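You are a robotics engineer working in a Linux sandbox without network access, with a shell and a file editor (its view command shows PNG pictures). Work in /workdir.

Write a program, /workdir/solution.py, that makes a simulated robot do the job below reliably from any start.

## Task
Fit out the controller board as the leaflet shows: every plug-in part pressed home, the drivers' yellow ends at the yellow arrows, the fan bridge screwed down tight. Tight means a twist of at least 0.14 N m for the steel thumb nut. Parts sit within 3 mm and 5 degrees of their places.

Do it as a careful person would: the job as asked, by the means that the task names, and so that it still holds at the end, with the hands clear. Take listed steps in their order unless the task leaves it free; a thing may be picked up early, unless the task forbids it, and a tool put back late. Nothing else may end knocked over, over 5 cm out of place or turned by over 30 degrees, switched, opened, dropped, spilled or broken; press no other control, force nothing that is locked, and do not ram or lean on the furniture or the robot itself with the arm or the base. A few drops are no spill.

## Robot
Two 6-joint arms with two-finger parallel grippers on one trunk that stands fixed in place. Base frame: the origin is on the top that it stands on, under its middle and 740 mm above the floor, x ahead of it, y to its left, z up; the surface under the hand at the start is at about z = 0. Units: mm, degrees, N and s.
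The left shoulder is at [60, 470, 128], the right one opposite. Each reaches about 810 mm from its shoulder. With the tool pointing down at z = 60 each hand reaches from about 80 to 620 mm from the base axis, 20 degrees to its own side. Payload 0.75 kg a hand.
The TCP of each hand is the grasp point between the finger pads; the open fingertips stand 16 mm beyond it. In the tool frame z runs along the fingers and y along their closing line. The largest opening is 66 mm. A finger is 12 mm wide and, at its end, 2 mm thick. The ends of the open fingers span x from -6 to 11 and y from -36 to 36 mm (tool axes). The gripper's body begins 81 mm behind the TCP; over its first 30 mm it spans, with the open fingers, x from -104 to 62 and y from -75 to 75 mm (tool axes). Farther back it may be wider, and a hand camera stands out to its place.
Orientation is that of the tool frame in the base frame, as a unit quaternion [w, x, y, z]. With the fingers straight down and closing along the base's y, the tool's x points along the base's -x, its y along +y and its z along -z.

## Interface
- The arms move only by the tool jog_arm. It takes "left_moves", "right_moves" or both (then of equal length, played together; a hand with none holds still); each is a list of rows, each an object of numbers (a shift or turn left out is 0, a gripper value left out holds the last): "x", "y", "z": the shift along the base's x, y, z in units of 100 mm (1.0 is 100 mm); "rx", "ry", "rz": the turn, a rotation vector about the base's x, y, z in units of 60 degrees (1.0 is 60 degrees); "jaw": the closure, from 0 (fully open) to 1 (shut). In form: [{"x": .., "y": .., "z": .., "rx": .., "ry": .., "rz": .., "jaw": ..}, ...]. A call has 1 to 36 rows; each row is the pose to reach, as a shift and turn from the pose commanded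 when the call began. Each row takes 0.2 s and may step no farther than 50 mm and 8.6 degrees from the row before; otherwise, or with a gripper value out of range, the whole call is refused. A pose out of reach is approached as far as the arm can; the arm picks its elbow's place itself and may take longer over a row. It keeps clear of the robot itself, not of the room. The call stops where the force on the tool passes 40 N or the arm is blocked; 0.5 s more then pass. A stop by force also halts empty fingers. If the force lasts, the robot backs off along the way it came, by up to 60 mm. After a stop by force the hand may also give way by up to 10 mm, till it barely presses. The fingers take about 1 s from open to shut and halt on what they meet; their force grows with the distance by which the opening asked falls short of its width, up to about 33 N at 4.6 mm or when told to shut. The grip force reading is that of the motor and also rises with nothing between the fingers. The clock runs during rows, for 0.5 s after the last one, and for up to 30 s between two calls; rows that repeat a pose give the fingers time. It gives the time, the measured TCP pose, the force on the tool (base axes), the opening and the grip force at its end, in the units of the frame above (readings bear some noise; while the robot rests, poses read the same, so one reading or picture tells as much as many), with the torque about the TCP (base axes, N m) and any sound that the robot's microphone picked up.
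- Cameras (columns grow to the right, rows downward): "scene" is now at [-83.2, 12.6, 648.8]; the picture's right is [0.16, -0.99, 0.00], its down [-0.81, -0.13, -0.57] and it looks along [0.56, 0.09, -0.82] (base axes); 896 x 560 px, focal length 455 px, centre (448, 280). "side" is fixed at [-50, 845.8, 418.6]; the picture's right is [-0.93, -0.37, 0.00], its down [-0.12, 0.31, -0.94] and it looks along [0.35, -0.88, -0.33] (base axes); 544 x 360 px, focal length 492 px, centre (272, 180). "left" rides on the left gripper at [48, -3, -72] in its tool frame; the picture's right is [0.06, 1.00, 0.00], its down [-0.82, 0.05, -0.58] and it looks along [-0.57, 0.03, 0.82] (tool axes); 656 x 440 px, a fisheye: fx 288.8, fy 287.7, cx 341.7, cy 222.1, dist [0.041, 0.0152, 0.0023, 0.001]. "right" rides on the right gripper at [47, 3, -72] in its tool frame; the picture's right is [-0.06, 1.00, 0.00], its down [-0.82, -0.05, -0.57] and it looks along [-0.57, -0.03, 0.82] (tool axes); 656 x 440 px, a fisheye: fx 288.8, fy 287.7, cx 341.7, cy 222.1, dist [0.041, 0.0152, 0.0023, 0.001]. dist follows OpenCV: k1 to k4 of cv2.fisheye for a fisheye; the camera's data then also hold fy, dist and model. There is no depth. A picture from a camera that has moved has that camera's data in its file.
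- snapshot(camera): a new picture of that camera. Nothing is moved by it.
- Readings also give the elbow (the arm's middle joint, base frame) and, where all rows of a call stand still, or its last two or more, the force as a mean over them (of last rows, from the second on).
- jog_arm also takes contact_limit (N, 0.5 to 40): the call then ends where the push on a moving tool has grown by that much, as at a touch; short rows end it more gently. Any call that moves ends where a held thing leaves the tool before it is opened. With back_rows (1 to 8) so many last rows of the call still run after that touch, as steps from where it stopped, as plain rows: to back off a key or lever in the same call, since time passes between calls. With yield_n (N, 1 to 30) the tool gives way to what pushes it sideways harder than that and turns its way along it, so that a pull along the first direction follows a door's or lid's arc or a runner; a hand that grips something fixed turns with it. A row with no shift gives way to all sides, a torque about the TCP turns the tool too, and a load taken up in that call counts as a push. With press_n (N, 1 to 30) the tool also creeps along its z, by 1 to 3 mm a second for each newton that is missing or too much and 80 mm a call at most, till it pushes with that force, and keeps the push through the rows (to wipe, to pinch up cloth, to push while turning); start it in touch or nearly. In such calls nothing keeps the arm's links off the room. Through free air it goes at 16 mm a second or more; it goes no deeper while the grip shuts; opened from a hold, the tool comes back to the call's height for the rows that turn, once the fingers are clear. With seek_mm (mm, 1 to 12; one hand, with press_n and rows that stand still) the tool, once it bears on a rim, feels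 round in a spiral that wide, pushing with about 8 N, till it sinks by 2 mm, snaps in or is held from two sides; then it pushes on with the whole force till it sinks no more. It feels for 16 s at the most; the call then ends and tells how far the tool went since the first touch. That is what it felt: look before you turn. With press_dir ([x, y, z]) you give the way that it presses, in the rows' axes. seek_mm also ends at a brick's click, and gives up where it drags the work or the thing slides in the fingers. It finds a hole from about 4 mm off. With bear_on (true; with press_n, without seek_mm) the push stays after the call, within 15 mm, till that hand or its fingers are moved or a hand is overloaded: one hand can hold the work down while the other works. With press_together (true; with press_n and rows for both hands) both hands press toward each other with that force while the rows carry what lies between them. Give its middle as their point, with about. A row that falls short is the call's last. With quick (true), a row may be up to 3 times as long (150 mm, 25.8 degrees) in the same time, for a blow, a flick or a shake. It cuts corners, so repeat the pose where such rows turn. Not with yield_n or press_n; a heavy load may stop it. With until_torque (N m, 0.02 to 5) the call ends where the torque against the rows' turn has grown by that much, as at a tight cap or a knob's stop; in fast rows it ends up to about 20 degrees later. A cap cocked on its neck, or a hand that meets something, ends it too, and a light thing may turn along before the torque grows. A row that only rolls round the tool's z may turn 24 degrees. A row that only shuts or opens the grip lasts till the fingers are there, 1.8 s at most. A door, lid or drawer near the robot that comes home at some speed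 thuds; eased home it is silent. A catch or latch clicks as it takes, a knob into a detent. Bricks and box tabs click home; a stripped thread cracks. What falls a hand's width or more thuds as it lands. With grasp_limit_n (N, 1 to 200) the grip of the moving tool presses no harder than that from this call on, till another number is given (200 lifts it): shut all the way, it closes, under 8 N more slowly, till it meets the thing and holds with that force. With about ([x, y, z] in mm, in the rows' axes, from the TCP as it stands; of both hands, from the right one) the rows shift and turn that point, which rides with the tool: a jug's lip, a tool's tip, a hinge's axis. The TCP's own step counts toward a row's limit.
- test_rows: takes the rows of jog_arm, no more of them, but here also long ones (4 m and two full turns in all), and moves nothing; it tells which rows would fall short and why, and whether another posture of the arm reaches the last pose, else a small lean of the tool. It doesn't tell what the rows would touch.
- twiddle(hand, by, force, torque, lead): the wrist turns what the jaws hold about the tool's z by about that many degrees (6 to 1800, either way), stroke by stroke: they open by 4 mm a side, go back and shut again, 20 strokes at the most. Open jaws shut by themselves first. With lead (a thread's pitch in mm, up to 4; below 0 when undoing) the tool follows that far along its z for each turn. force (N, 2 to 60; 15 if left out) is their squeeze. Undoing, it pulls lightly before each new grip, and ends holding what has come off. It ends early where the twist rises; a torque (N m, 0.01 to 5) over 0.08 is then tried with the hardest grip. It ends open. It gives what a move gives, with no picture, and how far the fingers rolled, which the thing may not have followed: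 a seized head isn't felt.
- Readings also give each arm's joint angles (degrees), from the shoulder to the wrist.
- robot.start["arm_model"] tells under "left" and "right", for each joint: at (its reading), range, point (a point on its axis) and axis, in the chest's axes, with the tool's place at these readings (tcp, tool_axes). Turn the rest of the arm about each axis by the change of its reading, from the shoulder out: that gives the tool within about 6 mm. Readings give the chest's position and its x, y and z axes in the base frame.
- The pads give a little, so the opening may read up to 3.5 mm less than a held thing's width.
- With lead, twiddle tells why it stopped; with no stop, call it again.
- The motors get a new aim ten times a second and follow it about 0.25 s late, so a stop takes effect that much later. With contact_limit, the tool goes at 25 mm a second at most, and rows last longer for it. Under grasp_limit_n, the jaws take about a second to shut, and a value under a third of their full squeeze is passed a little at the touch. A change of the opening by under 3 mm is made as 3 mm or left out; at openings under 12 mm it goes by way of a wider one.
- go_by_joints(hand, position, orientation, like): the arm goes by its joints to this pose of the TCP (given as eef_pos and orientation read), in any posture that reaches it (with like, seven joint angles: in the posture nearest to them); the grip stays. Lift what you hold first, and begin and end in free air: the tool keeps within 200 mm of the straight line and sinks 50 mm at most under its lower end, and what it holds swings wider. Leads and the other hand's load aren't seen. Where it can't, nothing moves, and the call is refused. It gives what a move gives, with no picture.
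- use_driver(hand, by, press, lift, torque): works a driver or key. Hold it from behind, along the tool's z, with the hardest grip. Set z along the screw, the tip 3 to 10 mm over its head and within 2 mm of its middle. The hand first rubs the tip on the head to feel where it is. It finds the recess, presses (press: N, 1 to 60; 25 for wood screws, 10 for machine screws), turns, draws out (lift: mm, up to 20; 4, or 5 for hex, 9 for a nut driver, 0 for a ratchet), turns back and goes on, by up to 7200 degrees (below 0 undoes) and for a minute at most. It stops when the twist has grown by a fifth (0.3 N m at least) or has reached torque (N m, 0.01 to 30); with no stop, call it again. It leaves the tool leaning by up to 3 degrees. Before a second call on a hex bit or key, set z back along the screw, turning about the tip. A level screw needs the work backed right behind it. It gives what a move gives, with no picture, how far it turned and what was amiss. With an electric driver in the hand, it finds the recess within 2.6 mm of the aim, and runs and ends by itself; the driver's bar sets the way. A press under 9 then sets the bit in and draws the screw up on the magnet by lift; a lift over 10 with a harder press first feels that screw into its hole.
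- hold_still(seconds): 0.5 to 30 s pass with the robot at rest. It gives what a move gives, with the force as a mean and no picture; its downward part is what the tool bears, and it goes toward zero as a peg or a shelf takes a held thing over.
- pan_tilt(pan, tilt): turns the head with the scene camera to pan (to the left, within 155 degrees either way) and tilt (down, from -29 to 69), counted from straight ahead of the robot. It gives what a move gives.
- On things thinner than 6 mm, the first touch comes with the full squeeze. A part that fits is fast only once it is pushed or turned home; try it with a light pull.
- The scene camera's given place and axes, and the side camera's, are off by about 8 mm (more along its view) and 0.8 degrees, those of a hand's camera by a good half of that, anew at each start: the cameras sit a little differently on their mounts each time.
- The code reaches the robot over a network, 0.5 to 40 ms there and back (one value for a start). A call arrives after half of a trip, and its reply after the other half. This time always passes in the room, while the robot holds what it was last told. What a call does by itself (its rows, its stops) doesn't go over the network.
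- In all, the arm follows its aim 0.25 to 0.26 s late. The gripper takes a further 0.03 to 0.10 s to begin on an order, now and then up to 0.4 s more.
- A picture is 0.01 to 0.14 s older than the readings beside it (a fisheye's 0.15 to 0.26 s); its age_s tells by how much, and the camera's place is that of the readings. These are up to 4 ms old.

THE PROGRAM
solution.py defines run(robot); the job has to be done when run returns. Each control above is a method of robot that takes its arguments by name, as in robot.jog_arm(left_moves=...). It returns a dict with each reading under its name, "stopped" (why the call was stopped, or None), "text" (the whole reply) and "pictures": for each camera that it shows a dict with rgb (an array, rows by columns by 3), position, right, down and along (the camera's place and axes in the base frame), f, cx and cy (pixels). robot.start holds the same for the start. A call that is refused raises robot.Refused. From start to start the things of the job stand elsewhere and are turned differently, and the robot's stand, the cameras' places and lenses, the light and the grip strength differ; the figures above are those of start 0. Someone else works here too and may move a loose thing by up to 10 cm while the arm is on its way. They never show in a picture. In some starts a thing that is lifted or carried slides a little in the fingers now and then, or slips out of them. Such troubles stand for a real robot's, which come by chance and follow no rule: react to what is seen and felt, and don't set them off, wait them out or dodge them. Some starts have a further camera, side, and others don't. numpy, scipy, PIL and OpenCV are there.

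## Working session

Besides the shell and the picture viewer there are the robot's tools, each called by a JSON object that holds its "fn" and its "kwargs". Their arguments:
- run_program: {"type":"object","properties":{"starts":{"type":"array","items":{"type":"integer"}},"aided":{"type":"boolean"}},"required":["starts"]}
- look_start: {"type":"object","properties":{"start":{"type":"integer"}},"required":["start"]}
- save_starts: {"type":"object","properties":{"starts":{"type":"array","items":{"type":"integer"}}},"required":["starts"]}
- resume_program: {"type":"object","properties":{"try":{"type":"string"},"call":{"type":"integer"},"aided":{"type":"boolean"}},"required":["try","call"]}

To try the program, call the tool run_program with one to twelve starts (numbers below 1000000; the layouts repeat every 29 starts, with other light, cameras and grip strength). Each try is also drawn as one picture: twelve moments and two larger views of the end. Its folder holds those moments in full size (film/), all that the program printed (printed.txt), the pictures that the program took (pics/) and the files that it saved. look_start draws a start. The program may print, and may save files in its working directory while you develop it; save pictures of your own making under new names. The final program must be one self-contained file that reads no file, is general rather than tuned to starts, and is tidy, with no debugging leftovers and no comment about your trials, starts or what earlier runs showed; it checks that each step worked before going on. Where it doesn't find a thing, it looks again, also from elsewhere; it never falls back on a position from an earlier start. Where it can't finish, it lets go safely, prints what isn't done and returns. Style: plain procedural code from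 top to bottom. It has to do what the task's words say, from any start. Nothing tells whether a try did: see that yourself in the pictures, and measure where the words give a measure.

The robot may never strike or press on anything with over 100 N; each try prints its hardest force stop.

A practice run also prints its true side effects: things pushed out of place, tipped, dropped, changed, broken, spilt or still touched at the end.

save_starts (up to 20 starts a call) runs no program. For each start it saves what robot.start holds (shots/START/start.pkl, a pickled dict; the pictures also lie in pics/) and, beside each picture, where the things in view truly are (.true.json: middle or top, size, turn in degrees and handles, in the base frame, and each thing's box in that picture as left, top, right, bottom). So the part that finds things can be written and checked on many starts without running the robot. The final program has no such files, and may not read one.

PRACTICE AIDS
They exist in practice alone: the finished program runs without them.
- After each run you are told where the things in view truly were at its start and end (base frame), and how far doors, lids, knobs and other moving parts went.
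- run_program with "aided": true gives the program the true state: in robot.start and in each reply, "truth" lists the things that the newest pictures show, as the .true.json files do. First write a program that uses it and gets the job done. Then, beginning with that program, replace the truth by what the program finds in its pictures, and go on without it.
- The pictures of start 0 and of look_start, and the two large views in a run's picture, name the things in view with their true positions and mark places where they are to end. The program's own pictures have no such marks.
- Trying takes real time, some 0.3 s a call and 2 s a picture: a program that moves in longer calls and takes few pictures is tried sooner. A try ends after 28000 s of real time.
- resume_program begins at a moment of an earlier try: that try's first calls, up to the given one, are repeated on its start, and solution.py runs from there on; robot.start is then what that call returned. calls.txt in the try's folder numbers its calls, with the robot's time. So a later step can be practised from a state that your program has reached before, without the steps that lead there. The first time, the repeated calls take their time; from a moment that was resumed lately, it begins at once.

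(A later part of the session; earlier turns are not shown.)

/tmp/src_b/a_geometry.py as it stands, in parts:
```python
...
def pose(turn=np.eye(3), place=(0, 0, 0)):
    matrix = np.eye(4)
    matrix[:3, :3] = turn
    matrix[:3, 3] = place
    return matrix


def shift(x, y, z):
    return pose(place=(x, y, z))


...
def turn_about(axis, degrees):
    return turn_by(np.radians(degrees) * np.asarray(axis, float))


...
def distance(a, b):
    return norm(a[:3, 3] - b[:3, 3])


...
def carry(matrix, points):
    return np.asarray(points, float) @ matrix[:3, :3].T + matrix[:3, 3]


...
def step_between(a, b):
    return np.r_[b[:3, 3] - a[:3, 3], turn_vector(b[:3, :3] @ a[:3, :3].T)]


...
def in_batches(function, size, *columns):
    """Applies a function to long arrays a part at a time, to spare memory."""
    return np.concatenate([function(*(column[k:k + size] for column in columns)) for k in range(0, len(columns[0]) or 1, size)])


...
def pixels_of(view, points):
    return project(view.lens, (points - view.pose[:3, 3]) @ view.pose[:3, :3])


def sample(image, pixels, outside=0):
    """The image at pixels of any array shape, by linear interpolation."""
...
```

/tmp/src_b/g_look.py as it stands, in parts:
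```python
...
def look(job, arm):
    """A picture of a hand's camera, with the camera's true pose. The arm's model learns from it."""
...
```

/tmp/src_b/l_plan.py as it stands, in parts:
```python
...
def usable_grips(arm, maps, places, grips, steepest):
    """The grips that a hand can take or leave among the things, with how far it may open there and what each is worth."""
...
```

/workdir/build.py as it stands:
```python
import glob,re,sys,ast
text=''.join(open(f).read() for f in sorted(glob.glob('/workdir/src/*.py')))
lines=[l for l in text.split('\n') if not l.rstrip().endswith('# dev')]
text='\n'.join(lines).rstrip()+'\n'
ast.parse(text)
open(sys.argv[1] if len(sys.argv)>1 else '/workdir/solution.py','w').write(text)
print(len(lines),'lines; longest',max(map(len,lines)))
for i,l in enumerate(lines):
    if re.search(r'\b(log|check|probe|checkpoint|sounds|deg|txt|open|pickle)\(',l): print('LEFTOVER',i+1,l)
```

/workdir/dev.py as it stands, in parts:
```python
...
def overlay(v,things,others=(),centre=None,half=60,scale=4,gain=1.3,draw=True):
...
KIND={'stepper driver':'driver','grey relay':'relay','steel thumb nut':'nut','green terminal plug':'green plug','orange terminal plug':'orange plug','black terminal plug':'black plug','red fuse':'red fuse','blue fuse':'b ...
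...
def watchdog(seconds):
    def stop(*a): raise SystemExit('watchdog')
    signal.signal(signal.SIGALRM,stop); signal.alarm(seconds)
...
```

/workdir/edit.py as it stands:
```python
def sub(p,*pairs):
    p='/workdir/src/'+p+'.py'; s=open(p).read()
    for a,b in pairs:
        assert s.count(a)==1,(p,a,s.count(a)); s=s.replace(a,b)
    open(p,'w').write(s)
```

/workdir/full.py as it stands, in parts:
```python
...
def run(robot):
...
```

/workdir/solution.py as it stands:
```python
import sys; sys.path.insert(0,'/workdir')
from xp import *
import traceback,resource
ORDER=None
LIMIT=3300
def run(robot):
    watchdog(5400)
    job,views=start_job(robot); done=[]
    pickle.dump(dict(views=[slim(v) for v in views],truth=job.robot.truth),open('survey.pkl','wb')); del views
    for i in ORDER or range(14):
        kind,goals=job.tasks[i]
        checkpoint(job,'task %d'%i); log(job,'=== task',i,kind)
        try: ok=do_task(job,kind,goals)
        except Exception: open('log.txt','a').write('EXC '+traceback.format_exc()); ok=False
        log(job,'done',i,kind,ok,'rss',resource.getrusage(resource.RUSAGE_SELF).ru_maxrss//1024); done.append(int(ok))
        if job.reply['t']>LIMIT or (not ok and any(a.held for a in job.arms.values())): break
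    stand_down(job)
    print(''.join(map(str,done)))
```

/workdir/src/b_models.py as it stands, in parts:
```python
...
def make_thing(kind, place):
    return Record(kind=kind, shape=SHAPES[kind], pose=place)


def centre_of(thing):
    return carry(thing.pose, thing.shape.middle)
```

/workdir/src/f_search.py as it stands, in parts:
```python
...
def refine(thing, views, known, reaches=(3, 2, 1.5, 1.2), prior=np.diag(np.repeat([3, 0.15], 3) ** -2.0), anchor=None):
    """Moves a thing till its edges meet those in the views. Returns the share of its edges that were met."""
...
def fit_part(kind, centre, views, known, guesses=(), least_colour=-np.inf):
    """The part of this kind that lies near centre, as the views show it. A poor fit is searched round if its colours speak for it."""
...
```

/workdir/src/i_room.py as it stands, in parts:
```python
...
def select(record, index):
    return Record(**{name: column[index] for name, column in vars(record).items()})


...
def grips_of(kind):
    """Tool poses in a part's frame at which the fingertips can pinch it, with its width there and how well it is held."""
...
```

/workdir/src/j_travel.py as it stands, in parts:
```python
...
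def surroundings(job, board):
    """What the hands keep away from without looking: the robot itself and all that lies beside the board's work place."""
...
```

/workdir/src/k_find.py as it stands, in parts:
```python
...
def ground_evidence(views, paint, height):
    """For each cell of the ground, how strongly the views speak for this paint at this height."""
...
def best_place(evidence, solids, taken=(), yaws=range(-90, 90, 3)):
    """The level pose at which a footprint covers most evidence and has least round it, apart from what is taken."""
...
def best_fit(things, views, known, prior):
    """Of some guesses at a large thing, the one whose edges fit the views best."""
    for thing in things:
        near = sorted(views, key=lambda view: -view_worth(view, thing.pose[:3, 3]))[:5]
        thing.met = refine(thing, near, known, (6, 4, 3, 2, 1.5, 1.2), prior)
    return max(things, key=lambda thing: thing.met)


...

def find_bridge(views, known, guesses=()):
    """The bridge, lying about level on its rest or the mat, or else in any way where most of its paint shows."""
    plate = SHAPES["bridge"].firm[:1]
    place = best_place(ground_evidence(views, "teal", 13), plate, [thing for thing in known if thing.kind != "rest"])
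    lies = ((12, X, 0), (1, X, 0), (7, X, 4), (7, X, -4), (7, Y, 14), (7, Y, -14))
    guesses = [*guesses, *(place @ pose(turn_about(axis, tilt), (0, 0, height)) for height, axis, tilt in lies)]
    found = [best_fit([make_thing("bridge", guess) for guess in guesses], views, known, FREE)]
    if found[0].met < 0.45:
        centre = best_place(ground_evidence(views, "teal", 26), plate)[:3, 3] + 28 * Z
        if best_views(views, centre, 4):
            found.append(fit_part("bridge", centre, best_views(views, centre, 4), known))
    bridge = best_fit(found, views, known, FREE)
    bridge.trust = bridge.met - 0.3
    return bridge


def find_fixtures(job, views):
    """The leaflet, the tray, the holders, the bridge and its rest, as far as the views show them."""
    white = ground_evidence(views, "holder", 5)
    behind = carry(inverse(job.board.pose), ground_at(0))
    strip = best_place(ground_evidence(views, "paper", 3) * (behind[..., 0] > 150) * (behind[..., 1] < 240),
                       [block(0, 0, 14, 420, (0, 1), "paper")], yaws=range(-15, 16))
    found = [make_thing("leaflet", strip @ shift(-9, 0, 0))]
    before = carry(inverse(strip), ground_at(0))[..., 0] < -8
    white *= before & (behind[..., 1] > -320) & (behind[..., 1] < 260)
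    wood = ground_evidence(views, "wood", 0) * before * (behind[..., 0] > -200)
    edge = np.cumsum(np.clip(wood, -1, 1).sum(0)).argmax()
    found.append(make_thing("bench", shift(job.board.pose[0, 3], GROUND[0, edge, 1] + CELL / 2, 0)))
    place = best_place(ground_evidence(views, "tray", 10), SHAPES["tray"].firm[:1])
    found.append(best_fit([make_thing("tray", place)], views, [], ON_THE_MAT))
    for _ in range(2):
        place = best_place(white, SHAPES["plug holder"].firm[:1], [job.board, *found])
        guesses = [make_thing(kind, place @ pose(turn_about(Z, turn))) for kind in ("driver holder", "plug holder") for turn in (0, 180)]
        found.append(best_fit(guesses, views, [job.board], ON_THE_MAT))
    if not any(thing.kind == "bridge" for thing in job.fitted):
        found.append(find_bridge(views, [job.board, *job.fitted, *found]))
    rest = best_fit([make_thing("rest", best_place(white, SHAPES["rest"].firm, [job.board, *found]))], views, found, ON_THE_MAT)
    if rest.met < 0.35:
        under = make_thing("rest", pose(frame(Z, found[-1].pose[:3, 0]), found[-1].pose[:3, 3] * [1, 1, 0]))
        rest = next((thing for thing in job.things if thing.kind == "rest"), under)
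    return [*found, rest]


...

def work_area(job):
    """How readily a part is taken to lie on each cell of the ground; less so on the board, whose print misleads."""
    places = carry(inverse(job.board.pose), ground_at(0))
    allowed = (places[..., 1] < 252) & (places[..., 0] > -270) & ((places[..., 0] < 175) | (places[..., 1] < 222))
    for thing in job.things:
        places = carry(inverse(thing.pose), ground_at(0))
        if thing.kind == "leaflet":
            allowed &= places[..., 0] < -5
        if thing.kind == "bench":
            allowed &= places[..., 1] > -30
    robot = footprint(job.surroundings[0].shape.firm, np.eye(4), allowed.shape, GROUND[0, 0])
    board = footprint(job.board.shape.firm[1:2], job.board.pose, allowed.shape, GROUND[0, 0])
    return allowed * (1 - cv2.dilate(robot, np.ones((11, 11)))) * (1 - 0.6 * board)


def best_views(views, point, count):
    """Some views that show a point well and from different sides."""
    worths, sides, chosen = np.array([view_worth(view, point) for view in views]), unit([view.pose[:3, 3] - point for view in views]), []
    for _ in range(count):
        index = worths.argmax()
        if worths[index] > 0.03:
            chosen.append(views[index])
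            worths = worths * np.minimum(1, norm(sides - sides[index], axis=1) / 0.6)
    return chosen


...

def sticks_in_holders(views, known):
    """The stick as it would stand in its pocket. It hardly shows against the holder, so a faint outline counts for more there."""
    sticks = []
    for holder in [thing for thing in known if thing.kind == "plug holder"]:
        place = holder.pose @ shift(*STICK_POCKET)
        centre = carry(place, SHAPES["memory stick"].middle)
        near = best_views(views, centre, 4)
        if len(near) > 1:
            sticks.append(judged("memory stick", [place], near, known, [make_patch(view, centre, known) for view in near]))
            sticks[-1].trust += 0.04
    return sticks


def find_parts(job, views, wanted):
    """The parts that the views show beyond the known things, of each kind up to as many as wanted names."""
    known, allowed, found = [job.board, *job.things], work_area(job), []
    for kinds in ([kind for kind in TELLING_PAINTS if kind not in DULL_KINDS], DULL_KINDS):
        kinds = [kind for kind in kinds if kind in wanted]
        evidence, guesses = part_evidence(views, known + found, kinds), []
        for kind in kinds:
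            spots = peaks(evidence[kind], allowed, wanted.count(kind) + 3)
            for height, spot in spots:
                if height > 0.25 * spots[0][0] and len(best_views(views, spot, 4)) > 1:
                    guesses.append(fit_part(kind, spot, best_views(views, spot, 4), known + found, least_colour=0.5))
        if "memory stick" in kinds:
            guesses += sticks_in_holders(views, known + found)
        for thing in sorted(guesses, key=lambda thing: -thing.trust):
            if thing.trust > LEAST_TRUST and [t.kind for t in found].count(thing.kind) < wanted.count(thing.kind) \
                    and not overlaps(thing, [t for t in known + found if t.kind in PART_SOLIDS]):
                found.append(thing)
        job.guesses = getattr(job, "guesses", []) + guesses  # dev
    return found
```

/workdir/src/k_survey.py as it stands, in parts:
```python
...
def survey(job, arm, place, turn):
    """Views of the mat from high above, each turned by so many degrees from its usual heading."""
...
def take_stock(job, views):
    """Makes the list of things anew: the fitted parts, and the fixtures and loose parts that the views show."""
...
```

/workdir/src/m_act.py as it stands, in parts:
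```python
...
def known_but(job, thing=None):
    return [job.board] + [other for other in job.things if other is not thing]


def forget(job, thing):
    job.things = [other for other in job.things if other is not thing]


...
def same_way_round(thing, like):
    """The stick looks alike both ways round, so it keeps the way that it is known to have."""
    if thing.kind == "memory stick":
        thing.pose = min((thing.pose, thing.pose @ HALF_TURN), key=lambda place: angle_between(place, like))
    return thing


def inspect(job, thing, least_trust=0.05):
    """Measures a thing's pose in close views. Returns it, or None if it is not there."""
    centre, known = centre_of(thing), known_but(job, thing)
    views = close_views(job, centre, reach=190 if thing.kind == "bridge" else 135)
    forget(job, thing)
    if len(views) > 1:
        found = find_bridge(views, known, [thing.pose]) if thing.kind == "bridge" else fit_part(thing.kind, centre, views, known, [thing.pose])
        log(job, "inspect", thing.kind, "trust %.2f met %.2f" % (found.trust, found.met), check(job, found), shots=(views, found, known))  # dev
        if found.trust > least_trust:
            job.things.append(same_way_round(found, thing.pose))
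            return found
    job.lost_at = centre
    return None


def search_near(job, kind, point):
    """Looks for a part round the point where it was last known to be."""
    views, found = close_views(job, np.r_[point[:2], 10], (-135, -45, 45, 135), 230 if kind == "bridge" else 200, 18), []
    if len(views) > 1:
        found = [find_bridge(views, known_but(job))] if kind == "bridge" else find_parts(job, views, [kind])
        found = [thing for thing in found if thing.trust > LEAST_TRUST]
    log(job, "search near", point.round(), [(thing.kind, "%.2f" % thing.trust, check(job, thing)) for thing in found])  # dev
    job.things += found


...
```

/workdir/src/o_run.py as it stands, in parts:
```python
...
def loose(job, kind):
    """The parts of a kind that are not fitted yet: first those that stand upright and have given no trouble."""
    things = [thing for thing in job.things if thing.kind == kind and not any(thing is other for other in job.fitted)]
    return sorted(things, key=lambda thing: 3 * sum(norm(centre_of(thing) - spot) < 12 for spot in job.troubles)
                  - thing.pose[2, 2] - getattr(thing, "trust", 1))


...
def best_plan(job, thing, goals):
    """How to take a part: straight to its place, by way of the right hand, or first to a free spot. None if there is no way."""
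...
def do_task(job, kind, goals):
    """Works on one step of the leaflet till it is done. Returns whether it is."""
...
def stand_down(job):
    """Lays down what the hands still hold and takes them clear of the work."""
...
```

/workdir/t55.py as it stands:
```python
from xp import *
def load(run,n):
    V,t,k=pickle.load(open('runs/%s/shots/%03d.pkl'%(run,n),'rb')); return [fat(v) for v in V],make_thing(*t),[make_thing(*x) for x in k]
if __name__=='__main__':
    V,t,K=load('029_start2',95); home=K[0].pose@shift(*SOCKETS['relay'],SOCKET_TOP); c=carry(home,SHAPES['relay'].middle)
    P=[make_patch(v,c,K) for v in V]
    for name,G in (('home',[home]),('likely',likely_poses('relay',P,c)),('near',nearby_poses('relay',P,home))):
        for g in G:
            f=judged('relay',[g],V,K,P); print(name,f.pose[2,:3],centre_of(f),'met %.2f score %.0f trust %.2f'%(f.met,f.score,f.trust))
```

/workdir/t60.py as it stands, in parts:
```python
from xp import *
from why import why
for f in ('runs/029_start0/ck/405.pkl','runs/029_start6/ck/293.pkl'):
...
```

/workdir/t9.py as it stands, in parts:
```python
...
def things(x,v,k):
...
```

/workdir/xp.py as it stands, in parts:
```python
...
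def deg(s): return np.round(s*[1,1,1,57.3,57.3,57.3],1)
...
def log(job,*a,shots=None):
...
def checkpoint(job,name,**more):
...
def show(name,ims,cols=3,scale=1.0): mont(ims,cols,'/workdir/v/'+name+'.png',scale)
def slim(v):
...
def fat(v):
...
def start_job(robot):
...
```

```bash
cd /workdir && cat > e62.py <<'E'
from edit import sub
sub('i_room',
('''def turning_grips():''','''@functools.cache
def rough_grips(kind):
    """Grips that meet a part aslant, so that it turns in the jaws as they shut."""
    grips = grips_of(kind)
    grips = select(grips, np.random.default_rng(6).permutation(np.nonzero(grips.holds > 0.6)[0])[:700])
    angles = np.array([-26, -14, 14, 26] * 2)
    leans = np.array([shift(*TIP) @ pose(turn_about(axis, angle)) @ shift(*-TIP) for axis, angle in zip([X] * 4 + [Z] * 4, angles)])
    grips = Record(tools=(grips.tools[:, None] @ leans).reshape(-1, 4, 4), widths=np.repeat(grips.widths, len(leans)),
                   holds=(grips.holds[:, None] - 0.15 - np.abs(angles) / 100).ravel())
    return select(grips, in_batches(functools.partial(room_on_part, SHAPES[kind]), 200, grips.tools, grips.widths + 6) > 0.2)


def turning_grips():'''))
sub('l_plan',
('''    for arm in job.arms.values():
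        picks = usable_grips(arm, maps, thing.pose, grips_of(thing.kind), 55)
        if len(picks.worths):
''','''    for arm, (grips, spare) in itertools.product(job.arms.values(), ((grips_of(thing.kind), 0), (rough_grips(thing.kind), 5.9))):
        picks = usable_grips(arm, maps, thing.pose, grips, 55)
        picks = select(picks, picks.openings > picks.widths + spare)
        if len(picks.worths):
'''))
E
python3 e62.py && timeout 300 python3 t60.py 2>&1 | cut -c1-170
cat > t63.py <<'E'
from xp import *
import multiprocessing as mp
def one(run):
    ck=min(glob.glob(run+'/ck/*.pkl'),key=lambda f:int(os.path.basename(f)[:-4]))
    job,_=pickle.load(open(ck,'rb')); D=pickle.load(open(run+'/survey.pkl','rb')); V=[fat(v) for v in D['views']]
    job.robot=Record(truth=D['truth'],n=0); job.things=[]; job.surroundings=surroundings(job,job.board.pose); t0=time.process_time()
    dev.log=lambda *a,**k:None
    take_stock(job,V); off=np.r_[job.grid%50-25,0]
    T=[(KIND[n],np.array(o['centre'])+off) for n,l in D['truth'].items() if n in KIND for o in l]
    out=[]
    for k,c in T:
        d=min([norm(centre_of(t)-c) for t in job.things if t.kind==k],default=99)
        if d>3: out.append('MISS %s %s d%.0f'%(k,c.round(),d))
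    real=lambda t:min([norm(centre_of(t)-c) for k,c in T if t.kind==k],default=99)
    for t in job.things:
        if t.kind in PART_SOLIDS and real(t)>6: out.append('PHANTOM %s %s trust %.2f met %.2f'%(t.kind,centre_of(t).round(),t.trust,t.met))
        elif t.kind in PART_SOLIDS and t.trust<0.12: out.append('weak %s %.2f met %.2f'%(t.kind,t.trust,t.met))
    for t in job.guesses:
        if real(t)>12 and t.trust>0.02 and not any(t is u for u in job.things): out.append('rival %s %.2f'%(t.kind,t.trust))
    return '%s %.0fs %s'%(run[5:],time.process_time()-t0,'; '.join(out))
if __name__=='__main__':
    watchdog(560)
    runs=[os.path.dirname(f) for p in sys.argv[1:] for f in sorted(glob.glob('runs/%s*/survey.pkl'%p))]
    with mp.Pool(4) as p:
        for l in p.imap(one,runs): print(l,flush=True)
E
nproc; free -g | head -2; ls runs/*/survey.pkl; timeout 570 python3 t63.py 029
```

```text
driver [368. 391.  11.] axes z [-0.48 -0.87 -0.11]
left 55 slant ok 460 reach 460 body 160 finger 235 207 both 100 best finger with body 3.0 best body with finger 41.3
left 70 slant ok 1065 reach 1065 body 160 finger 255 227 both 100 best finger with body 3.0 best body with finger 41.3
right 55 460 unreachable -99.0
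right 70 1065 unreachable -99.0
('left', True, np.float64(0.8761254400310224), np.float64(29.463467545500972)) 2.550494909286499
30 54.01251118315086 -2.1192010815960565 None 0.16612792015075684
50 50.35623007650236 15.294188797984802 [array([ -6.14, -64.3 ,  97.39,  20.82,  75.65, 104.53])] 0.014091730117797852
75 45.783017658979574 37.06092614746089 [array([ -7.45, -65.02,  93.65,  20.06,  80.22, 105.1 ])] 0.01336359977722168
100 41.20193095949763 58.827663496936964 [array([ -8.71, -65.37,  89.53,  19.47,  84.8 , 105.61])] 0.014081716537475586
driver [205. 386.  13.] axes z [-0.26 -0.89 -0.38]
left 55 slant ok 538 reach 442 body 0 finger 395 377 both 0 best finger with body -99.0 best body with finger -24.4
left 70 slant ok 887 reach 753 body 0 finger 397 378 both 0 best finger with body -99.0 best body with finger -24.4
right 55 538 unreachable -99.0
right 70 887 unreachable -99.0
('left', True, np.float64(0.792669028923076), np.float64(37.156966376587896)) 0.9004824161529541
30 29.36782562622153 8.098779273435078 [array([ 80.64, -97.57, 137.43, -33.45,  68.19, -25.05]), array([ 80.64, -87.57, 137.43, -33.45,  68.19, -25.05])] 0.14745903015136
50 32.03432763925139 24.03845516661991 [array([ 83.14, -89.4 , 134.76, -31.32,  72.93, -25.82])] 0.026929616928100586
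75 35.67288084487717 43.963050033100956 [array([ 86.01, -91.01, 131.12, -29.22,  78.55, -26.35])] 0.024906158447265625
100 39.61163393838008 63.887644899582 [array([ 88.62, -91.95, 127.18, -27.56,  83.85, -26.56])] 0.02798175811767578
2
               total        used        free      shared  buff/cache   available
Mem:               3           0           3           0           0           3
runs/027_start13/survey.pkl
runs/027_start14/survey.pkl
runs/028_start13/survey.pkl
runs/028_start14/survey.pkl
runs/029_start0/survey.pkl
runs/029_start1/survey.pkl
runs/029_start2/survey.pkl
runs/029_start3/survey.pkl
runs/029_start4/survey.pkl
runs/029_start6/survey.pkl
runs/029_start7/survey.pkl
runs/029_start8/survey.pkl
029_start0 39s rival nut 0.03; rival nut 0.03; rival memory stick 0.04; rival memory stick 0.04
029_start1 37s rival black plug 0.08; rival nut 0.14; rival nut 0.04; rival memory stick 0.06; rival memory stick 0.09; rival memory stick 0.05
029_start2 36s rival black plug 0.07; rival nut 0.02; rival memory stick 0.03; rival memory stick 0.04; rival memory stick 0.06
029_start3 41s MISS driver [491. 302.  12.] d162; MISS relay [172. 231.   8.] d8; PHANTOM relay [171. 239.   8.] trust 0.38 met 0.64; rival black plug 0.03; rival memory stick 0.04; rival memory stick 0.03; rival memory stick 0.07
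029_start4 33s rival orange plug 0.03; rival nut 0.03; rival nut 0.03; rival memory stick 0.07; rival memory stick 0.07
029_start6 33s rival orange plug 0.03; rival black plug 0.03; rival nut 0.02; rival memory stick 0.06; rival memory stick 0.05; rival memory stick 0.08
029_start7 35s MISS nut [120.  73.   7.] d4; rival memory stick 0.07; rival memory stick 0.07
029_start8 33s rival orange plug 0.04; rival black plug 0.02; rival black plug 0.06; rival nut 0.03; rival memory stick 0.05; rival memory stick 0.05; rival memory stick 0.03
```

```bash
cd /workdir && awk '/=== task 11/,0' runs/029_start7/log.txt | cut -c1-150 | sed 's/  */ /g' | head -24; grep -h "inspect memory" runs/029_start*/log.txt | cut -d' ' -f2-8 | tr '\n' ';'; cat > t64.py <<'E'
from xp import *
from t55 import load
import re
for s in (1,3,4,8):
    L=open('runs/029_start%d/log.txt'%s).read().split('=== task 8')[1].split('\n'); out=[]
    for l in L:
        if 'inspect' in l and '#' in l:
            V,t,K=load('029_start%d'%s,int(l.split('#')[-1]))
            r=sticks_in_holders(V,K)
            if r: out.append('%.2f/%.2f'%(r[0].met,r[0].trust))
    print(s,out)
V,t,K=load('029_start2',95); home=K[0].pose@shift(*SOCKETS['relay'],SOCKET_TOP); t0=time.time()
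f=fit_part('relay',carry(home,SHAPES['relay'].middle),V,K,[home]); print(f.pose[2,:3],centre_of(f),f.met,f.trust,time.time()-t0)
E
timeout 300 python3 t64.py
```

```text
2626/1995/284 === task 11 bridge 
2637/2004/285 inspect bridge trust 0.17 met 0.47 ok #167
2637/2004/287 plan left worth 2.60 hold 1.00 margin 3.0 slant 0 width 39.2 up [ 0. -0. 1.] 
2642/2007/287 reach left 11 met 0.53 [ 0.7 -0. -0.5 -0.1 -0.5 0.2] fix [ 0.3 -0.3 -0.1 -0.1 0.1 0.1] #168
2648/2012/287 reach left 0 met 0.54 [ 0.7 0. -0.4 -0.1 -0.3 0.3] fix [ 0.4 -0.1 -0.1 -0.1 0.1 0. ] #169
2654/2016/287 at grip [ 1.28 1.2 -0.13] gap 48.0 F [1.5, -1.5, -0.4] 
2655/2017/287 shut 39.2 of 39.2 
2657/2019/287 held bridge met 0.48 gap 39.2 moved [-0.1 0.1 -0.4 0. -0.1 -0.2] #170
2657/2019/287 goal slant 0 room 3.0 
2659/2020/288 swing stopped left stopped (left hand): the held thing left the tool; the commanded pose is now the measured one 
2660/2023/288 held bridge met 0.19 gap 0.0 moved [-0.1 0.2 -2.6 -1.1 -4.4 -1.1] #171
2660/2023/288 put failed 
2660/2023/288 SLIPPED OUT [311.28 173.51 116.51] 
2676/2037/289 search near [311. 174. 117.] [] 
2724/2092/301 stock [('driver', np.float64(0.47), 'ok'), ('driver', np.float64(0.48), 'ok'), ('driver', np.float64(0.47), 'ok'), ('driver', np.float64
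2741/2101/301 inspect bridge trust -0.09 met 0.21 true [357.0, 188.0, 29.0] yaw -93.0 tilt 4, off [151.8 282.4 -18.7] tilt 1 #172
2757/2116/303 search near [553. 544. 20.] [] 
2805/2171/315 stock [('driver', np.float64(0.47), 'ok'), ('driver', np.float64(0.48), 'ok'), ('driver', np.float64(0.47), 'ok'), ('driver', np.float64
2825/2182/316 inspect bridge trust -0.18 met 0.12 true [357.0, 188.0, 29.0] yaw -93.0 tilt 4, off [155. 267.8 -18.7] tilt 7 #173
2840/2196/318 search near [531. 535. 21.] [] 
2890/2251/332 stock [('driver', np.float64(0.47), 'ok'), ('driver', np.float64(0.48), 'ok'), ('driver', np.float64(0.47), 'ok'), ('driver', np.float64
2910/2261/333 inspect bridge trust -0.13 met 0.17 true [357.0, 188.0, 29.0] yaw -93.0 tilt 4, off [153.6 294.9 -8.9] tilt 10 #174
2917/2268/334 search near [563. 511. 17.] [] 
2966/2323/347 stock [('driver', np.float64(0.47), 'ok'), ('driver', np.float64(0.48), 'ok'), ('driver', np.float64(0.47), 'ok'), ('driver', np.float64
inspect memory stick trust 0.04 met 0.33;inspect memory stick trust 0.04 met 0.40;inspect memory stick trust 0.03 met 0.32;inspect memory stick trust 0.02 met 0.35;inspect memory stick trust 0.03 met 0.30;inspect memory stick trust 0.05 met 0.36;inspect memory stick trust 0.36 met 1.09;inspect memory stick trust 0.41 met 1.25;inspect memory stick trust 0.44 met 1.36;inspect memory stick trust 0.41 met 1.26;inspect memory stick trust 0.11 met 0.51;inspect memory stick trust 0.45 met 1.41;inspect memory stick trust 0.06 met 0.40;inspect memory stick trust 0.50 met 1.41;inspect memory stick trust 0.04 met 0.33;inspect memory stick trust 0.06 met 0.39;inspect memory stick trust 0.41 met 1.23;inspect memory stick trust 0.06 met 0.39;inspect memory stick trust 0.51 met 1.38;inspect memory stick trust 0.13 met 0.52;inspect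 memory stick trust 0.43 met 1.30;inspect memory stick trust 0.07 met 0.42;inspect memory stick trust 0.06 met 0.39;inspect memory stick trust 0.35 met 1.36;inspect memory stick trust 0.05 met 0.37;inspect memory stick trust 0.16 met 0.62;inspect memory stick trust 0.44 met 1.06;inspect memory stick trust 0.49 met 1.39;1 ['0.30/0.05', '0.31/0.06']
3 ['0.25/0.04', '0.23/0.03', '0.40/0.08', '0.38/0.07']
4 ['0.35/0.07', '0.36/0.07', '0.26/0.04', '0.34/0.06']
8 ['0.38/0.07', '0.28/0.05', '0.39/0.08', '0.40/0.08']
[-0.35 -0.02  0.94] [282.03 150.57  35.74] 0.7002138910173898 0.2842394814901488 1.6564478874206543
```

```bash
cd /workdir && for s in 0 1 4; do grep "inspect memory" runs/029_start$s/log.txt | head -2 | sed 's/true.*#/#/' | cut -c1-90; done; cat > t65.py <<'E'
from xp import *
from t55 import load
ims=[]
for s in (0,1,4):
    l=[l for l in open('runs/029_start%d/log.txt'%s) if 'inspect memory' in l][0]
    V,t,K=load('029_start%d'%s,int(l.split('#')[-1]))
    for v in V[:3]:
        ims.append(overlay(v,[t],K,centre_of(t),65,2,1.0,False)); ims.append(overlay(v,[t],K,centre_of(t),65,2,1.0))
show('a',ims,6)
E
timeout 100 python3 t65.py
```

```text
1702/1235/140 inspect memory stick trust 0.04 met 0.33 ok #123
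1727/1257/143 inspect memory stick trust 0.04 met 0.40 #124
1470/1070/118 inspect memory stick trust 0.11 met 0.51 ok #108
1572/1145/123 inspect memory stick trust 0.45 met 1.41 ok #115
1826/1355/156 inspect memory stick trust 0.06 met 0.39 ok #132
1937/1433/161 inspect memory stick trust 0.51 met 1.38 ok #140
```

View /workdir/v/a.png

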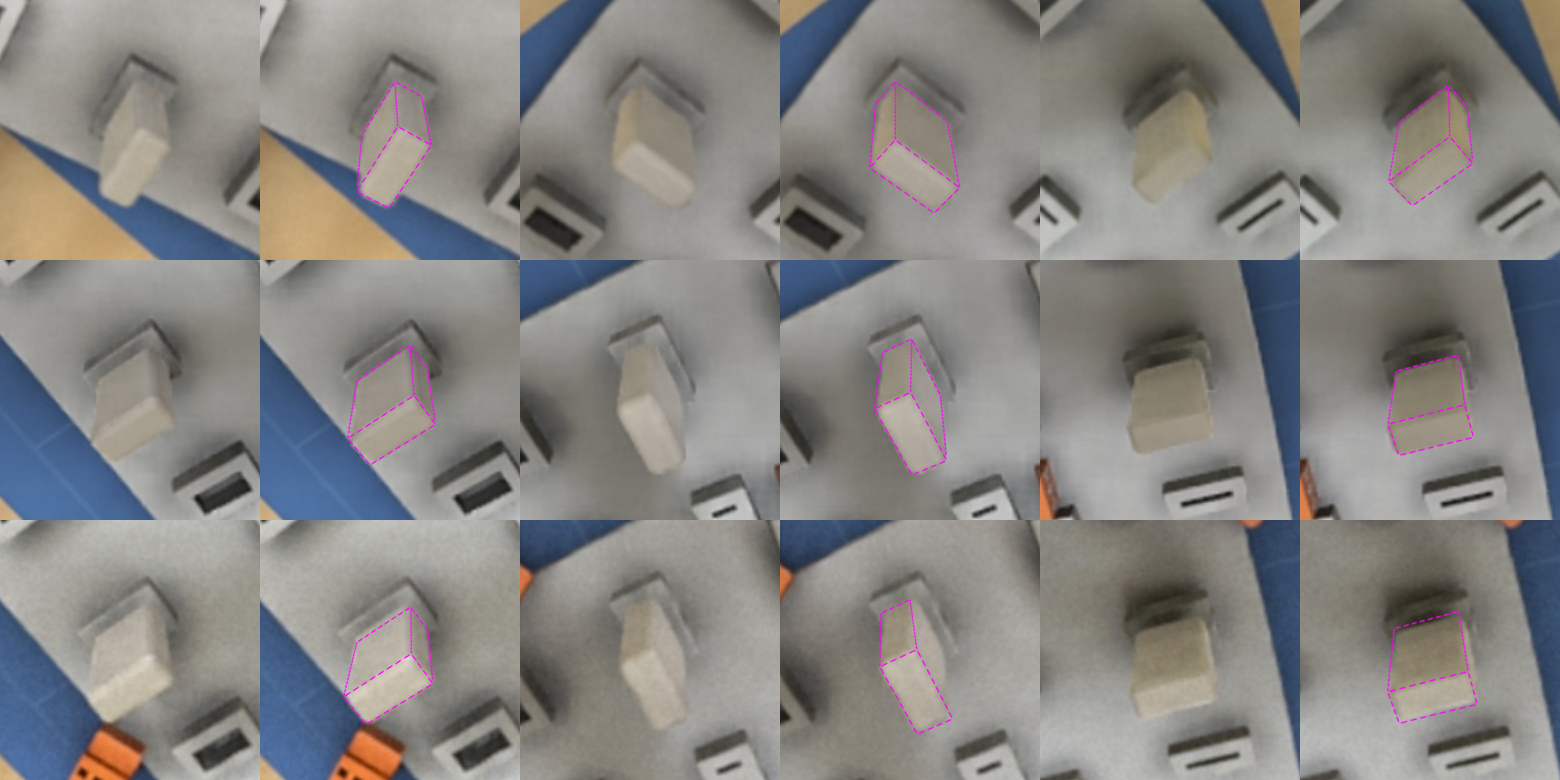

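```bash
cd /workdir && cat > e63.py <<'E'
from edit import sub
s=open('src/k_find.py').read()
a=s.index('def sticks_in_holders'); b=s.index('def find_parts')
s=s[:a]+'''def sticks_in_holders(views, known):
    """The stick where it stands in its pocket. It hardly shows against the holder, but it hides the pocket's dark slot."""
    sticks = []
    for holder in [thing for thing in known if thing.kind == "plug holder"]:
        stick = make_thing("memory stick", holder.pose @ shift(*STICK_POCKET))
        near, slot = best_views(views, centre_of(stick), 4), carry(stick.pose, np.outer((-4, 0, 4), Y))
        shades = [sample(view.smooth, pixels_of(view, slot)).mean() for view in near]
        SHADES.append(np.round(shades))  # dev
        if len(near) > 1 and np.median(shades) > 85:
            stick.met, stick.trust = refine(stick, near, known, prior=np.diag(np.repeat([0.6, 0.02], 3) ** -2.0)), 0.25
            sticks.append(stick)
    return sticks


SHADES = []  # dev
'''+s[b:]
open('src/k_find.py','w').write(s)
sub('m_act',
('''        log(job, "inspect", thing.kind''','''        if thing.kind == "memory stick":
            found = next((stick for stick in sticks_in_holders(views, known) if distance(stick.pose, thing.pose) < 8), found)
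        log(job, "inspect", thing.kind'''))
E
python3 e63.py; cat > t64.py <<'E'
from xp import *
from t55 import load
for s in (0,1,2,3,4,6,7,8):
    T=open('runs/029_start%d/log.txt'%s).read(); out=[]
    l=[l for l in T.split('\n') if 'inspect memory' in l][0]
    V,t,K=load('029_start%d'%s,int(l.split('#')[-1])); r=sticks_in_holders(V,K); print(s,'real',SHADES[-1],r and (round(r[0].met,2),deg(step_between(t.pose,r[0].pose))))
    for l in (T+'=== task 8').split('=== task 8')[1].split('\n'):
        if 'inspect' in l and '#' in l:
            V,t,K=load('029_start%d'%s,int(l.split('#')[-1]))
            r=sticks_in_holders(V,K)
            if len(SHADES[-1])>1: out.append(str(SHADES[-1])+'!'*len(r))
    print('   ',*out)
for n in (172,173):
    V,t,K=load('029_start7',n)
E
timeout 300 python3 t64.py; ls runs/029_start7/pics | wc -l; ls runs/029_start7/pics | tail -3
```

```text
0 real [129. 150. 121.] (np.float64(0.34), array([-0.3,  0.6,  0. ,  1. ,  0.4,  0.8]))
    [91. 83.]!
1 real [148. 143. 112.] (np.float64(0.5), array([-0.1, -0. ,  0. ,  0. ,  0.2, -0.1]))
    [46. 44. 51.] [48. 52.]
2 real [175. 120. 174.] (np.float64(0.42), array([-0.8,  0.3, -0.2,  0.6,  1.6,  0.3]))
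    [59. 31. 58.] [67. 53. 50.]
3 real [174. 161. 116.] (np.float64(0.31), array([-0. , -0.2, -0.5, -0.6,  0.3,  2.5]))
    [35. 30. 56.] [44. 35.] [38. 50. 36.] [103. 137.]!
4 real [159. 171. 110.] (np.float64(0.41), array([-1.2,  0.1, -0.7,  0.4,  2.8,  0.2]))
    [77. 80.] [86. 36.] [46. 54.] [55. 90.]
6 real [149. 148. 111.] (np.float64(0.49), array([-0.2,  0.4,  0.1,  0.8,  0.3, -0.3]))
    [44. 59.] [61. 87. 31.] [ 62. 118.]!
7 real [121. 148. 160.] (np.float64(0.4), array([-1.1, -0.2, -0. , -0.4,  1.9,  0.1]))
    [98. 50.] [108.  53.] [63. 46.] [64. 50.] [47. 76.] [62. 53.] [99. 54. 56.] [98. 54. 49.] [97. 51. 53.] [100.  50.  52.] [103.  55.  55.] [79. 62.] [80. 59.] [63. 55.]
8 real [164. 167. 124.] (np.float64(0.38), array([ 0.1, -0. , -0.1, -0. , -0.3,  0.3]))
    [54. 83. 48.] [91. 47. 43.] [80. 47.] [77. 57.]
1352
993_left.png
998_left.json
998_left.png
```

```bash
cd /workdir && python3 - <<'E'
from edit import sub
sub('k_find',('''        SHADES.append(np.round(shades))  # dev
''',''),('''SHADES = []  # dev
''',''),('np.median(shades) > 85','np.quantile(shades, 0.3) > 88'))
E
ls runs/029_start7/pics | sort -n | awk -F_ '$1>2015 && $1<2045' | tr '\n' ' '; cat runs/029_start7/pics/998_left.json | head -c 700; ls runs/029_start7/ck | sort -n | tail -3; sed -n 2020,2040p runs/029_start7/calls.txt
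```

```text
2017_left.json 2017_left.png 2018_left.json 2018_left.png 2021_left.json 2021_left.png 2026_left.json 2026_left.png 2035_left.json 2035_left.png 2040_left.json 2040_left.png 2044_left.json 2044_left.png {"position": [335.6, 277.8, 157.4], "right": [0.5682, -0.8224, -0.0296], "down": [-0.6411, -0.465, 0.6105], "along": [-0.5158, -0.3278, -0.7915], "f": 288.8, "cx": 341.7, "cy": 222.1, "fy": 287.7, "dist": [0.041, 0.0152, 0.0023, 0.001], "model": "fisheye", "age_s": 0.229}1995.pkl
2557.pkl
2617.pkl
2020 2661.9 s jog_arm
2021 2663.4 s jog_arm
2022 2666.7 s go_by_joints
2023 2667.6 s jog_arm
2024 2667.6 s snapshot
2025 2669.6 s go_by_joints
2026 2670.3 s jog_arm
2027 2670.3 s snapshot
2028 2672.3 s go_by_joints
2029 2673.1 s jog_arm
2030 2673.1 s snapshot
2031 2675.0 s go_by_joints
2032 2675.8 s jog_arm
2033 2675.8 s snapshot
2034 2678.5 s go_by_joints
2035 2679.2 s jog_arm
2036 2679.2 s snapshot
2037 2680.7 s go_by_joints
2038 2681.4 s jog_arm
2039 2681.4 s snapshot
2040 2682.9 s go_by_joints
```

```bash
cd /workdir && cat > t66.py <<'E'
from xp import *
import json
job,_=pickle.load(open('runs/029_start7/ck/1995.pkl','rb')); arm=job.arms['left']
class Fake:
    truth={}; n=0
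    def snapshot(s,camera): return {'pictures':{camera:s.p}}
job.robot=Fake(); V=[]; forget(job,loose(job,'bridge')[0]); arm.gap=66
for f in sorted(glob.glob('runs/029_start7/pics/20[2-9]*_left.json')):
    p=json.load(open(f)); p['rgb']=cv2.imread(f[:-4]+'png')[...,::-1].copy(); job.robot.p=p
    v=look(job,arm); print(f[-14:],v.pose[:3,3].round(),v.located,v.marks_met)
    if v.located and v.pose[2,3]>150: V.append(v)
K=known_but(job); t0=time.time(); b=find_bridge(V,K); print(centre_of(b),b.pose[2,:3],b.met,b.trust,time.time()-t0)
show('a',[overlay(v,[b],K,None,scale=0.8) for v in best_views(V,centre_of(b),4)],2)
job.things.append(b); goals=job.tasks[11][1]; p=best_plan(job,b,goals); print(p and (p.arm.hand,p.aside,p.worth))
E
timeout 200 python3 t66.py
```

```text
2021_left.json [231. 145. 145.] True (np.int64(143), 156)
2026_left.json [230. 147. 120.] True (np.int64(81), 89)
2035_left.json [230. 146. 110.] True (np.int64(78), 91)
2040_left.json [230. 147. 107.] True (np.int64(76), 94)
2044_left.json [230. 148. 133.] True (np.int64(166), 192)
2048_left.json [231. 150. 141.] True (np.int64(144), 151)
/204_left.json [347. 226. 108.] True (np.int64(37), 43)
2054_left.json [231. 152. 114.] True (np.int64(87), 103)
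2059_left.json [283. 132. 149.] True (np.int64(211), 221)
2062_left.json [212. 163. 149.] True (np.int64(125), 141)
2065_left.json [193.  88. 150.] True (np.int64(150), 162)
2066_left.json [193.  88. 150.] True (np.int64(147), 159)
2069_left.json [485. 307. 197.] True (np.int64(106), 109)
2072_left.json [377. 288. 196.] True (np.int64(94), 94)
2075_left.json [413. 184. 198.] True (np.int64(123), 129)
2078_left.json [405. 252. 128.] True (np.int64(117), 129)
2083_left.json [405. 252. 108.] True (np.int64(104), 116)
2091_left.json [403. 254. 122.] True (np.int64(89), 91)
2095_left.json [278. 170. 195.] True (np.int64(9), 10)
/209_left.json [344. 218. 137.] True (np.int64(146), 150)
[515.61 527.29  49.79] [ 0.84  0.14 -0.52] 0.3789419263609244 0.0789419263609244 1.9232327938079834
None
```

View /workdir/v/a.png

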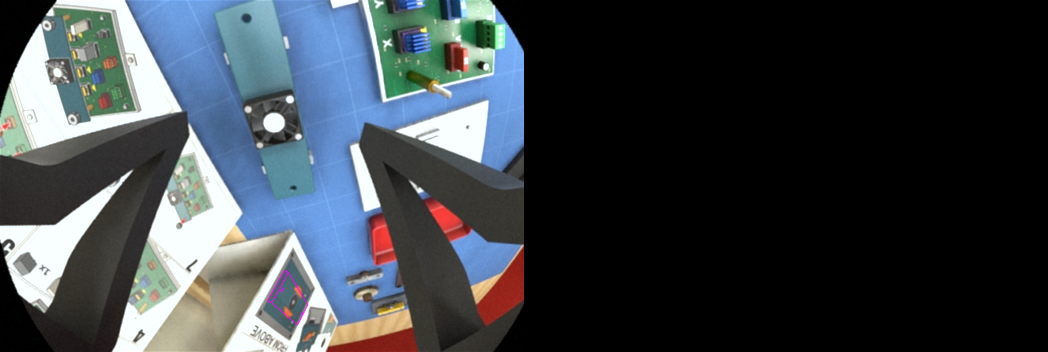

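```bash
cd /workdir && cat > e64.py <<'E'
from edit import sub
s=open('src/k_find.py').read()
a=s.index('def work_area'); b=s.index('def best_views')
wa=s[a:b]; s=s[:a]+s[b:]
wa=wa.replace('def work_area(job):','def work_area(job, things):').replace('for thing in job.things:','for thing in things:')
a=s.index('def find_bridge'); s=s[:a]+wa+s[a:]
open('src/k_find.py','w').write(s)
sub('k_find',
('def find_bridge(views, known, guesses=()):','def find_bridge(job, views, known, guesses=()):'),
('''    plate = SHAPES["bridge"].firm[:1]
    place = best_place(ground_evidence(views, "teal", 13), plate,''','''    plate, allowed = SHAPES["bridge"].firm[:1], work_area(job, known) > 0
    place = best_place(ground_evidence(views, "teal", 13) * allowed, plate,'''),
('''ground_evidence(views, "teal", 26), plate)''','''ground_evidence(views, "teal", 26) * allowed, plate)'''),
('find_bridge(views, [job.board, *job.fitted','find_bridge(job, views, [job.board, *job.fitted'),
('work_area(job), []','work_area(job, job.things), []'))
sub('m_act',('find_bridge(views, known, [thing.pose])','find_bridge(job, views, known, [thing.pose])'),('find_bridge(views, known_but(job))','find_bridge(job, views, known_but(job))'))
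E
python3 e64.py; sed -i "s#pics/20\[2-9\]\*_left#pics/21[0-4]?_left#; s/find_bridge(V,K)/find_bridge(job,V,K)/" t66.py; timeout 200 python3 t66.py
```

```text
2100_left.json [373. 168. 200.] True (np.int64(224), 225)
2103_left.json [316. 236. 201.] True (np.int64(189), 191)
2106_left.json [249. 179. 198.] True (np.int64(101), 106)
2109_left.json [307. 111. 200.] True (np.int64(199), 215)
2112_left.json [203. 147. 216.] True (np.int64(168), 170)
2115_left.json [389. 269. 216.] True (np.int64(131), 137)
2118_left.json [337. 294. 218.] True (np.int64(180), 187)
2121_left.json [134. 226. 217.] True (np.int64(168), 171)
2124_left.json [275. 367. 215.] True (np.int64(196), 202)
2127_left.json [197. 192. 215.] True (np.int64(202), 205)
2130_left.json [225. 132. 215.] True (np.int64(155), 155)
2133_left.json [319. 143. 216.] True (np.int64(152), 155)
2136_left.json [360. 192. 213.] True (np.int64(128), 135)
2139_left.json [260. 269. 218.] True (np.int64(211), 217)
[349.96 191.56  28.12] [ 0.04 -0.07  1.  ] 0.4967533535589294 0.19675335355892942 4.174117803573608
('left', False, np.float64(2.5870379571200286))
```

View /workdir/v/a.png

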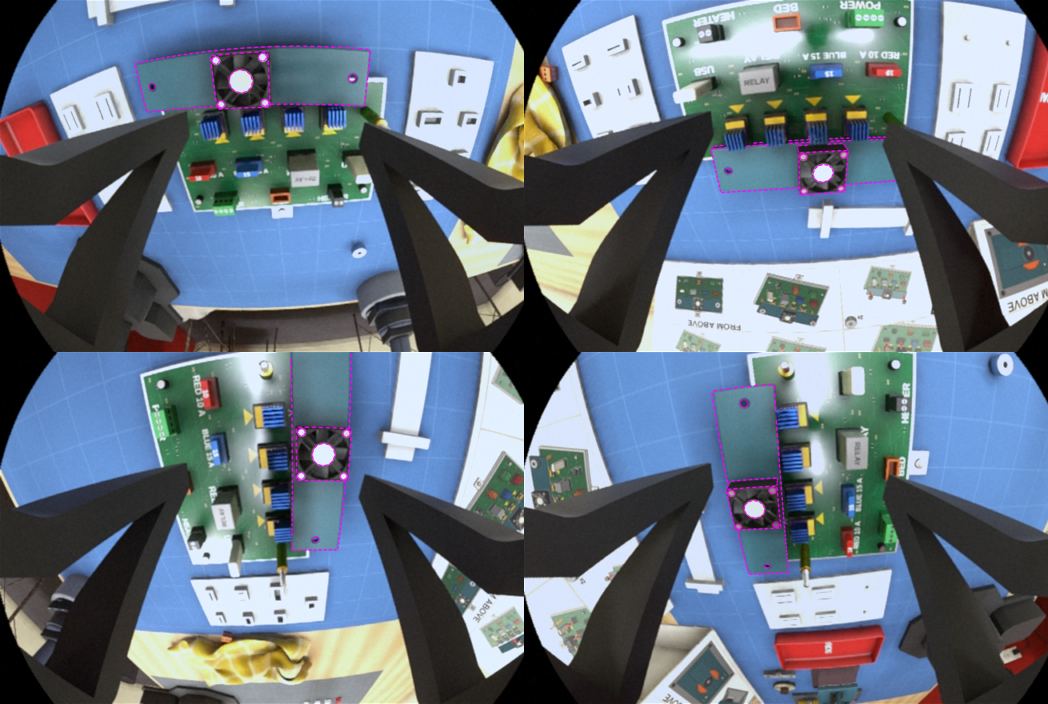

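```bash
cd /workdir && cat > scan.py <<'E'
import sys; sys.path.insert(0,'/workdir')
from xp import *
import traceback,resource
ORDER=[6,7]
LIMIT=800
def run(robot):
    watchdog(1800)
    job,views=start_job(robot); done=[]
    pickle.dump(dict(views=[slim(v) for v in views],truth=job.robot.truth),open('survey.pkl','wb')); del views
    checkpoint(job,'survey')
    for thing in [t for t in job.things if t.kind in PART_SOLIDS or t.kind=='bridge']:
        if inspect(job,thing) is None: log(job,'LOST',thing.kind,centre_of(thing).round())
    job.lost_at=None
    checkpoint(job,'scanned'); os.system('cp ck/%d.pkl scanned.pkl'%job.robot.n)
    for i in ORDER:
        kind,goals=job.tasks[i]
        checkpoint(job,'task %d'%i); log(job,'=== task',i,kind)
        try: ok=do_task(job,kind,goals)
        except Exception: open('log.txt','a').write('EXC '+traceback.format_exc()); ok=False
        log(job,'done',i,kind,ok,'rss',resource.getrusage(resource.RUSAGE_SELF).ru_maxrss//1024); done.append(int(ok))
        if job.reply['t']>LIMIT or (not ok and any(a.held for a in job.arms.values())): break
    stand_down(job)
    print(''.join(map(str,done)))
E
cp scan.py solution.py; python3 build.py /tmp/x.py
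```

```text
2562 lines; longest 172
LEFTOVER 575     light = cv2.remap(np.log(0.6 * red + 0.4 * green), pixels, None, cv2.INTER_LINEAR)
LEFTOVER 757     return np.log(np.clip(PAINT_TABLE[paint, cells] / background, 0.08, 12))
```

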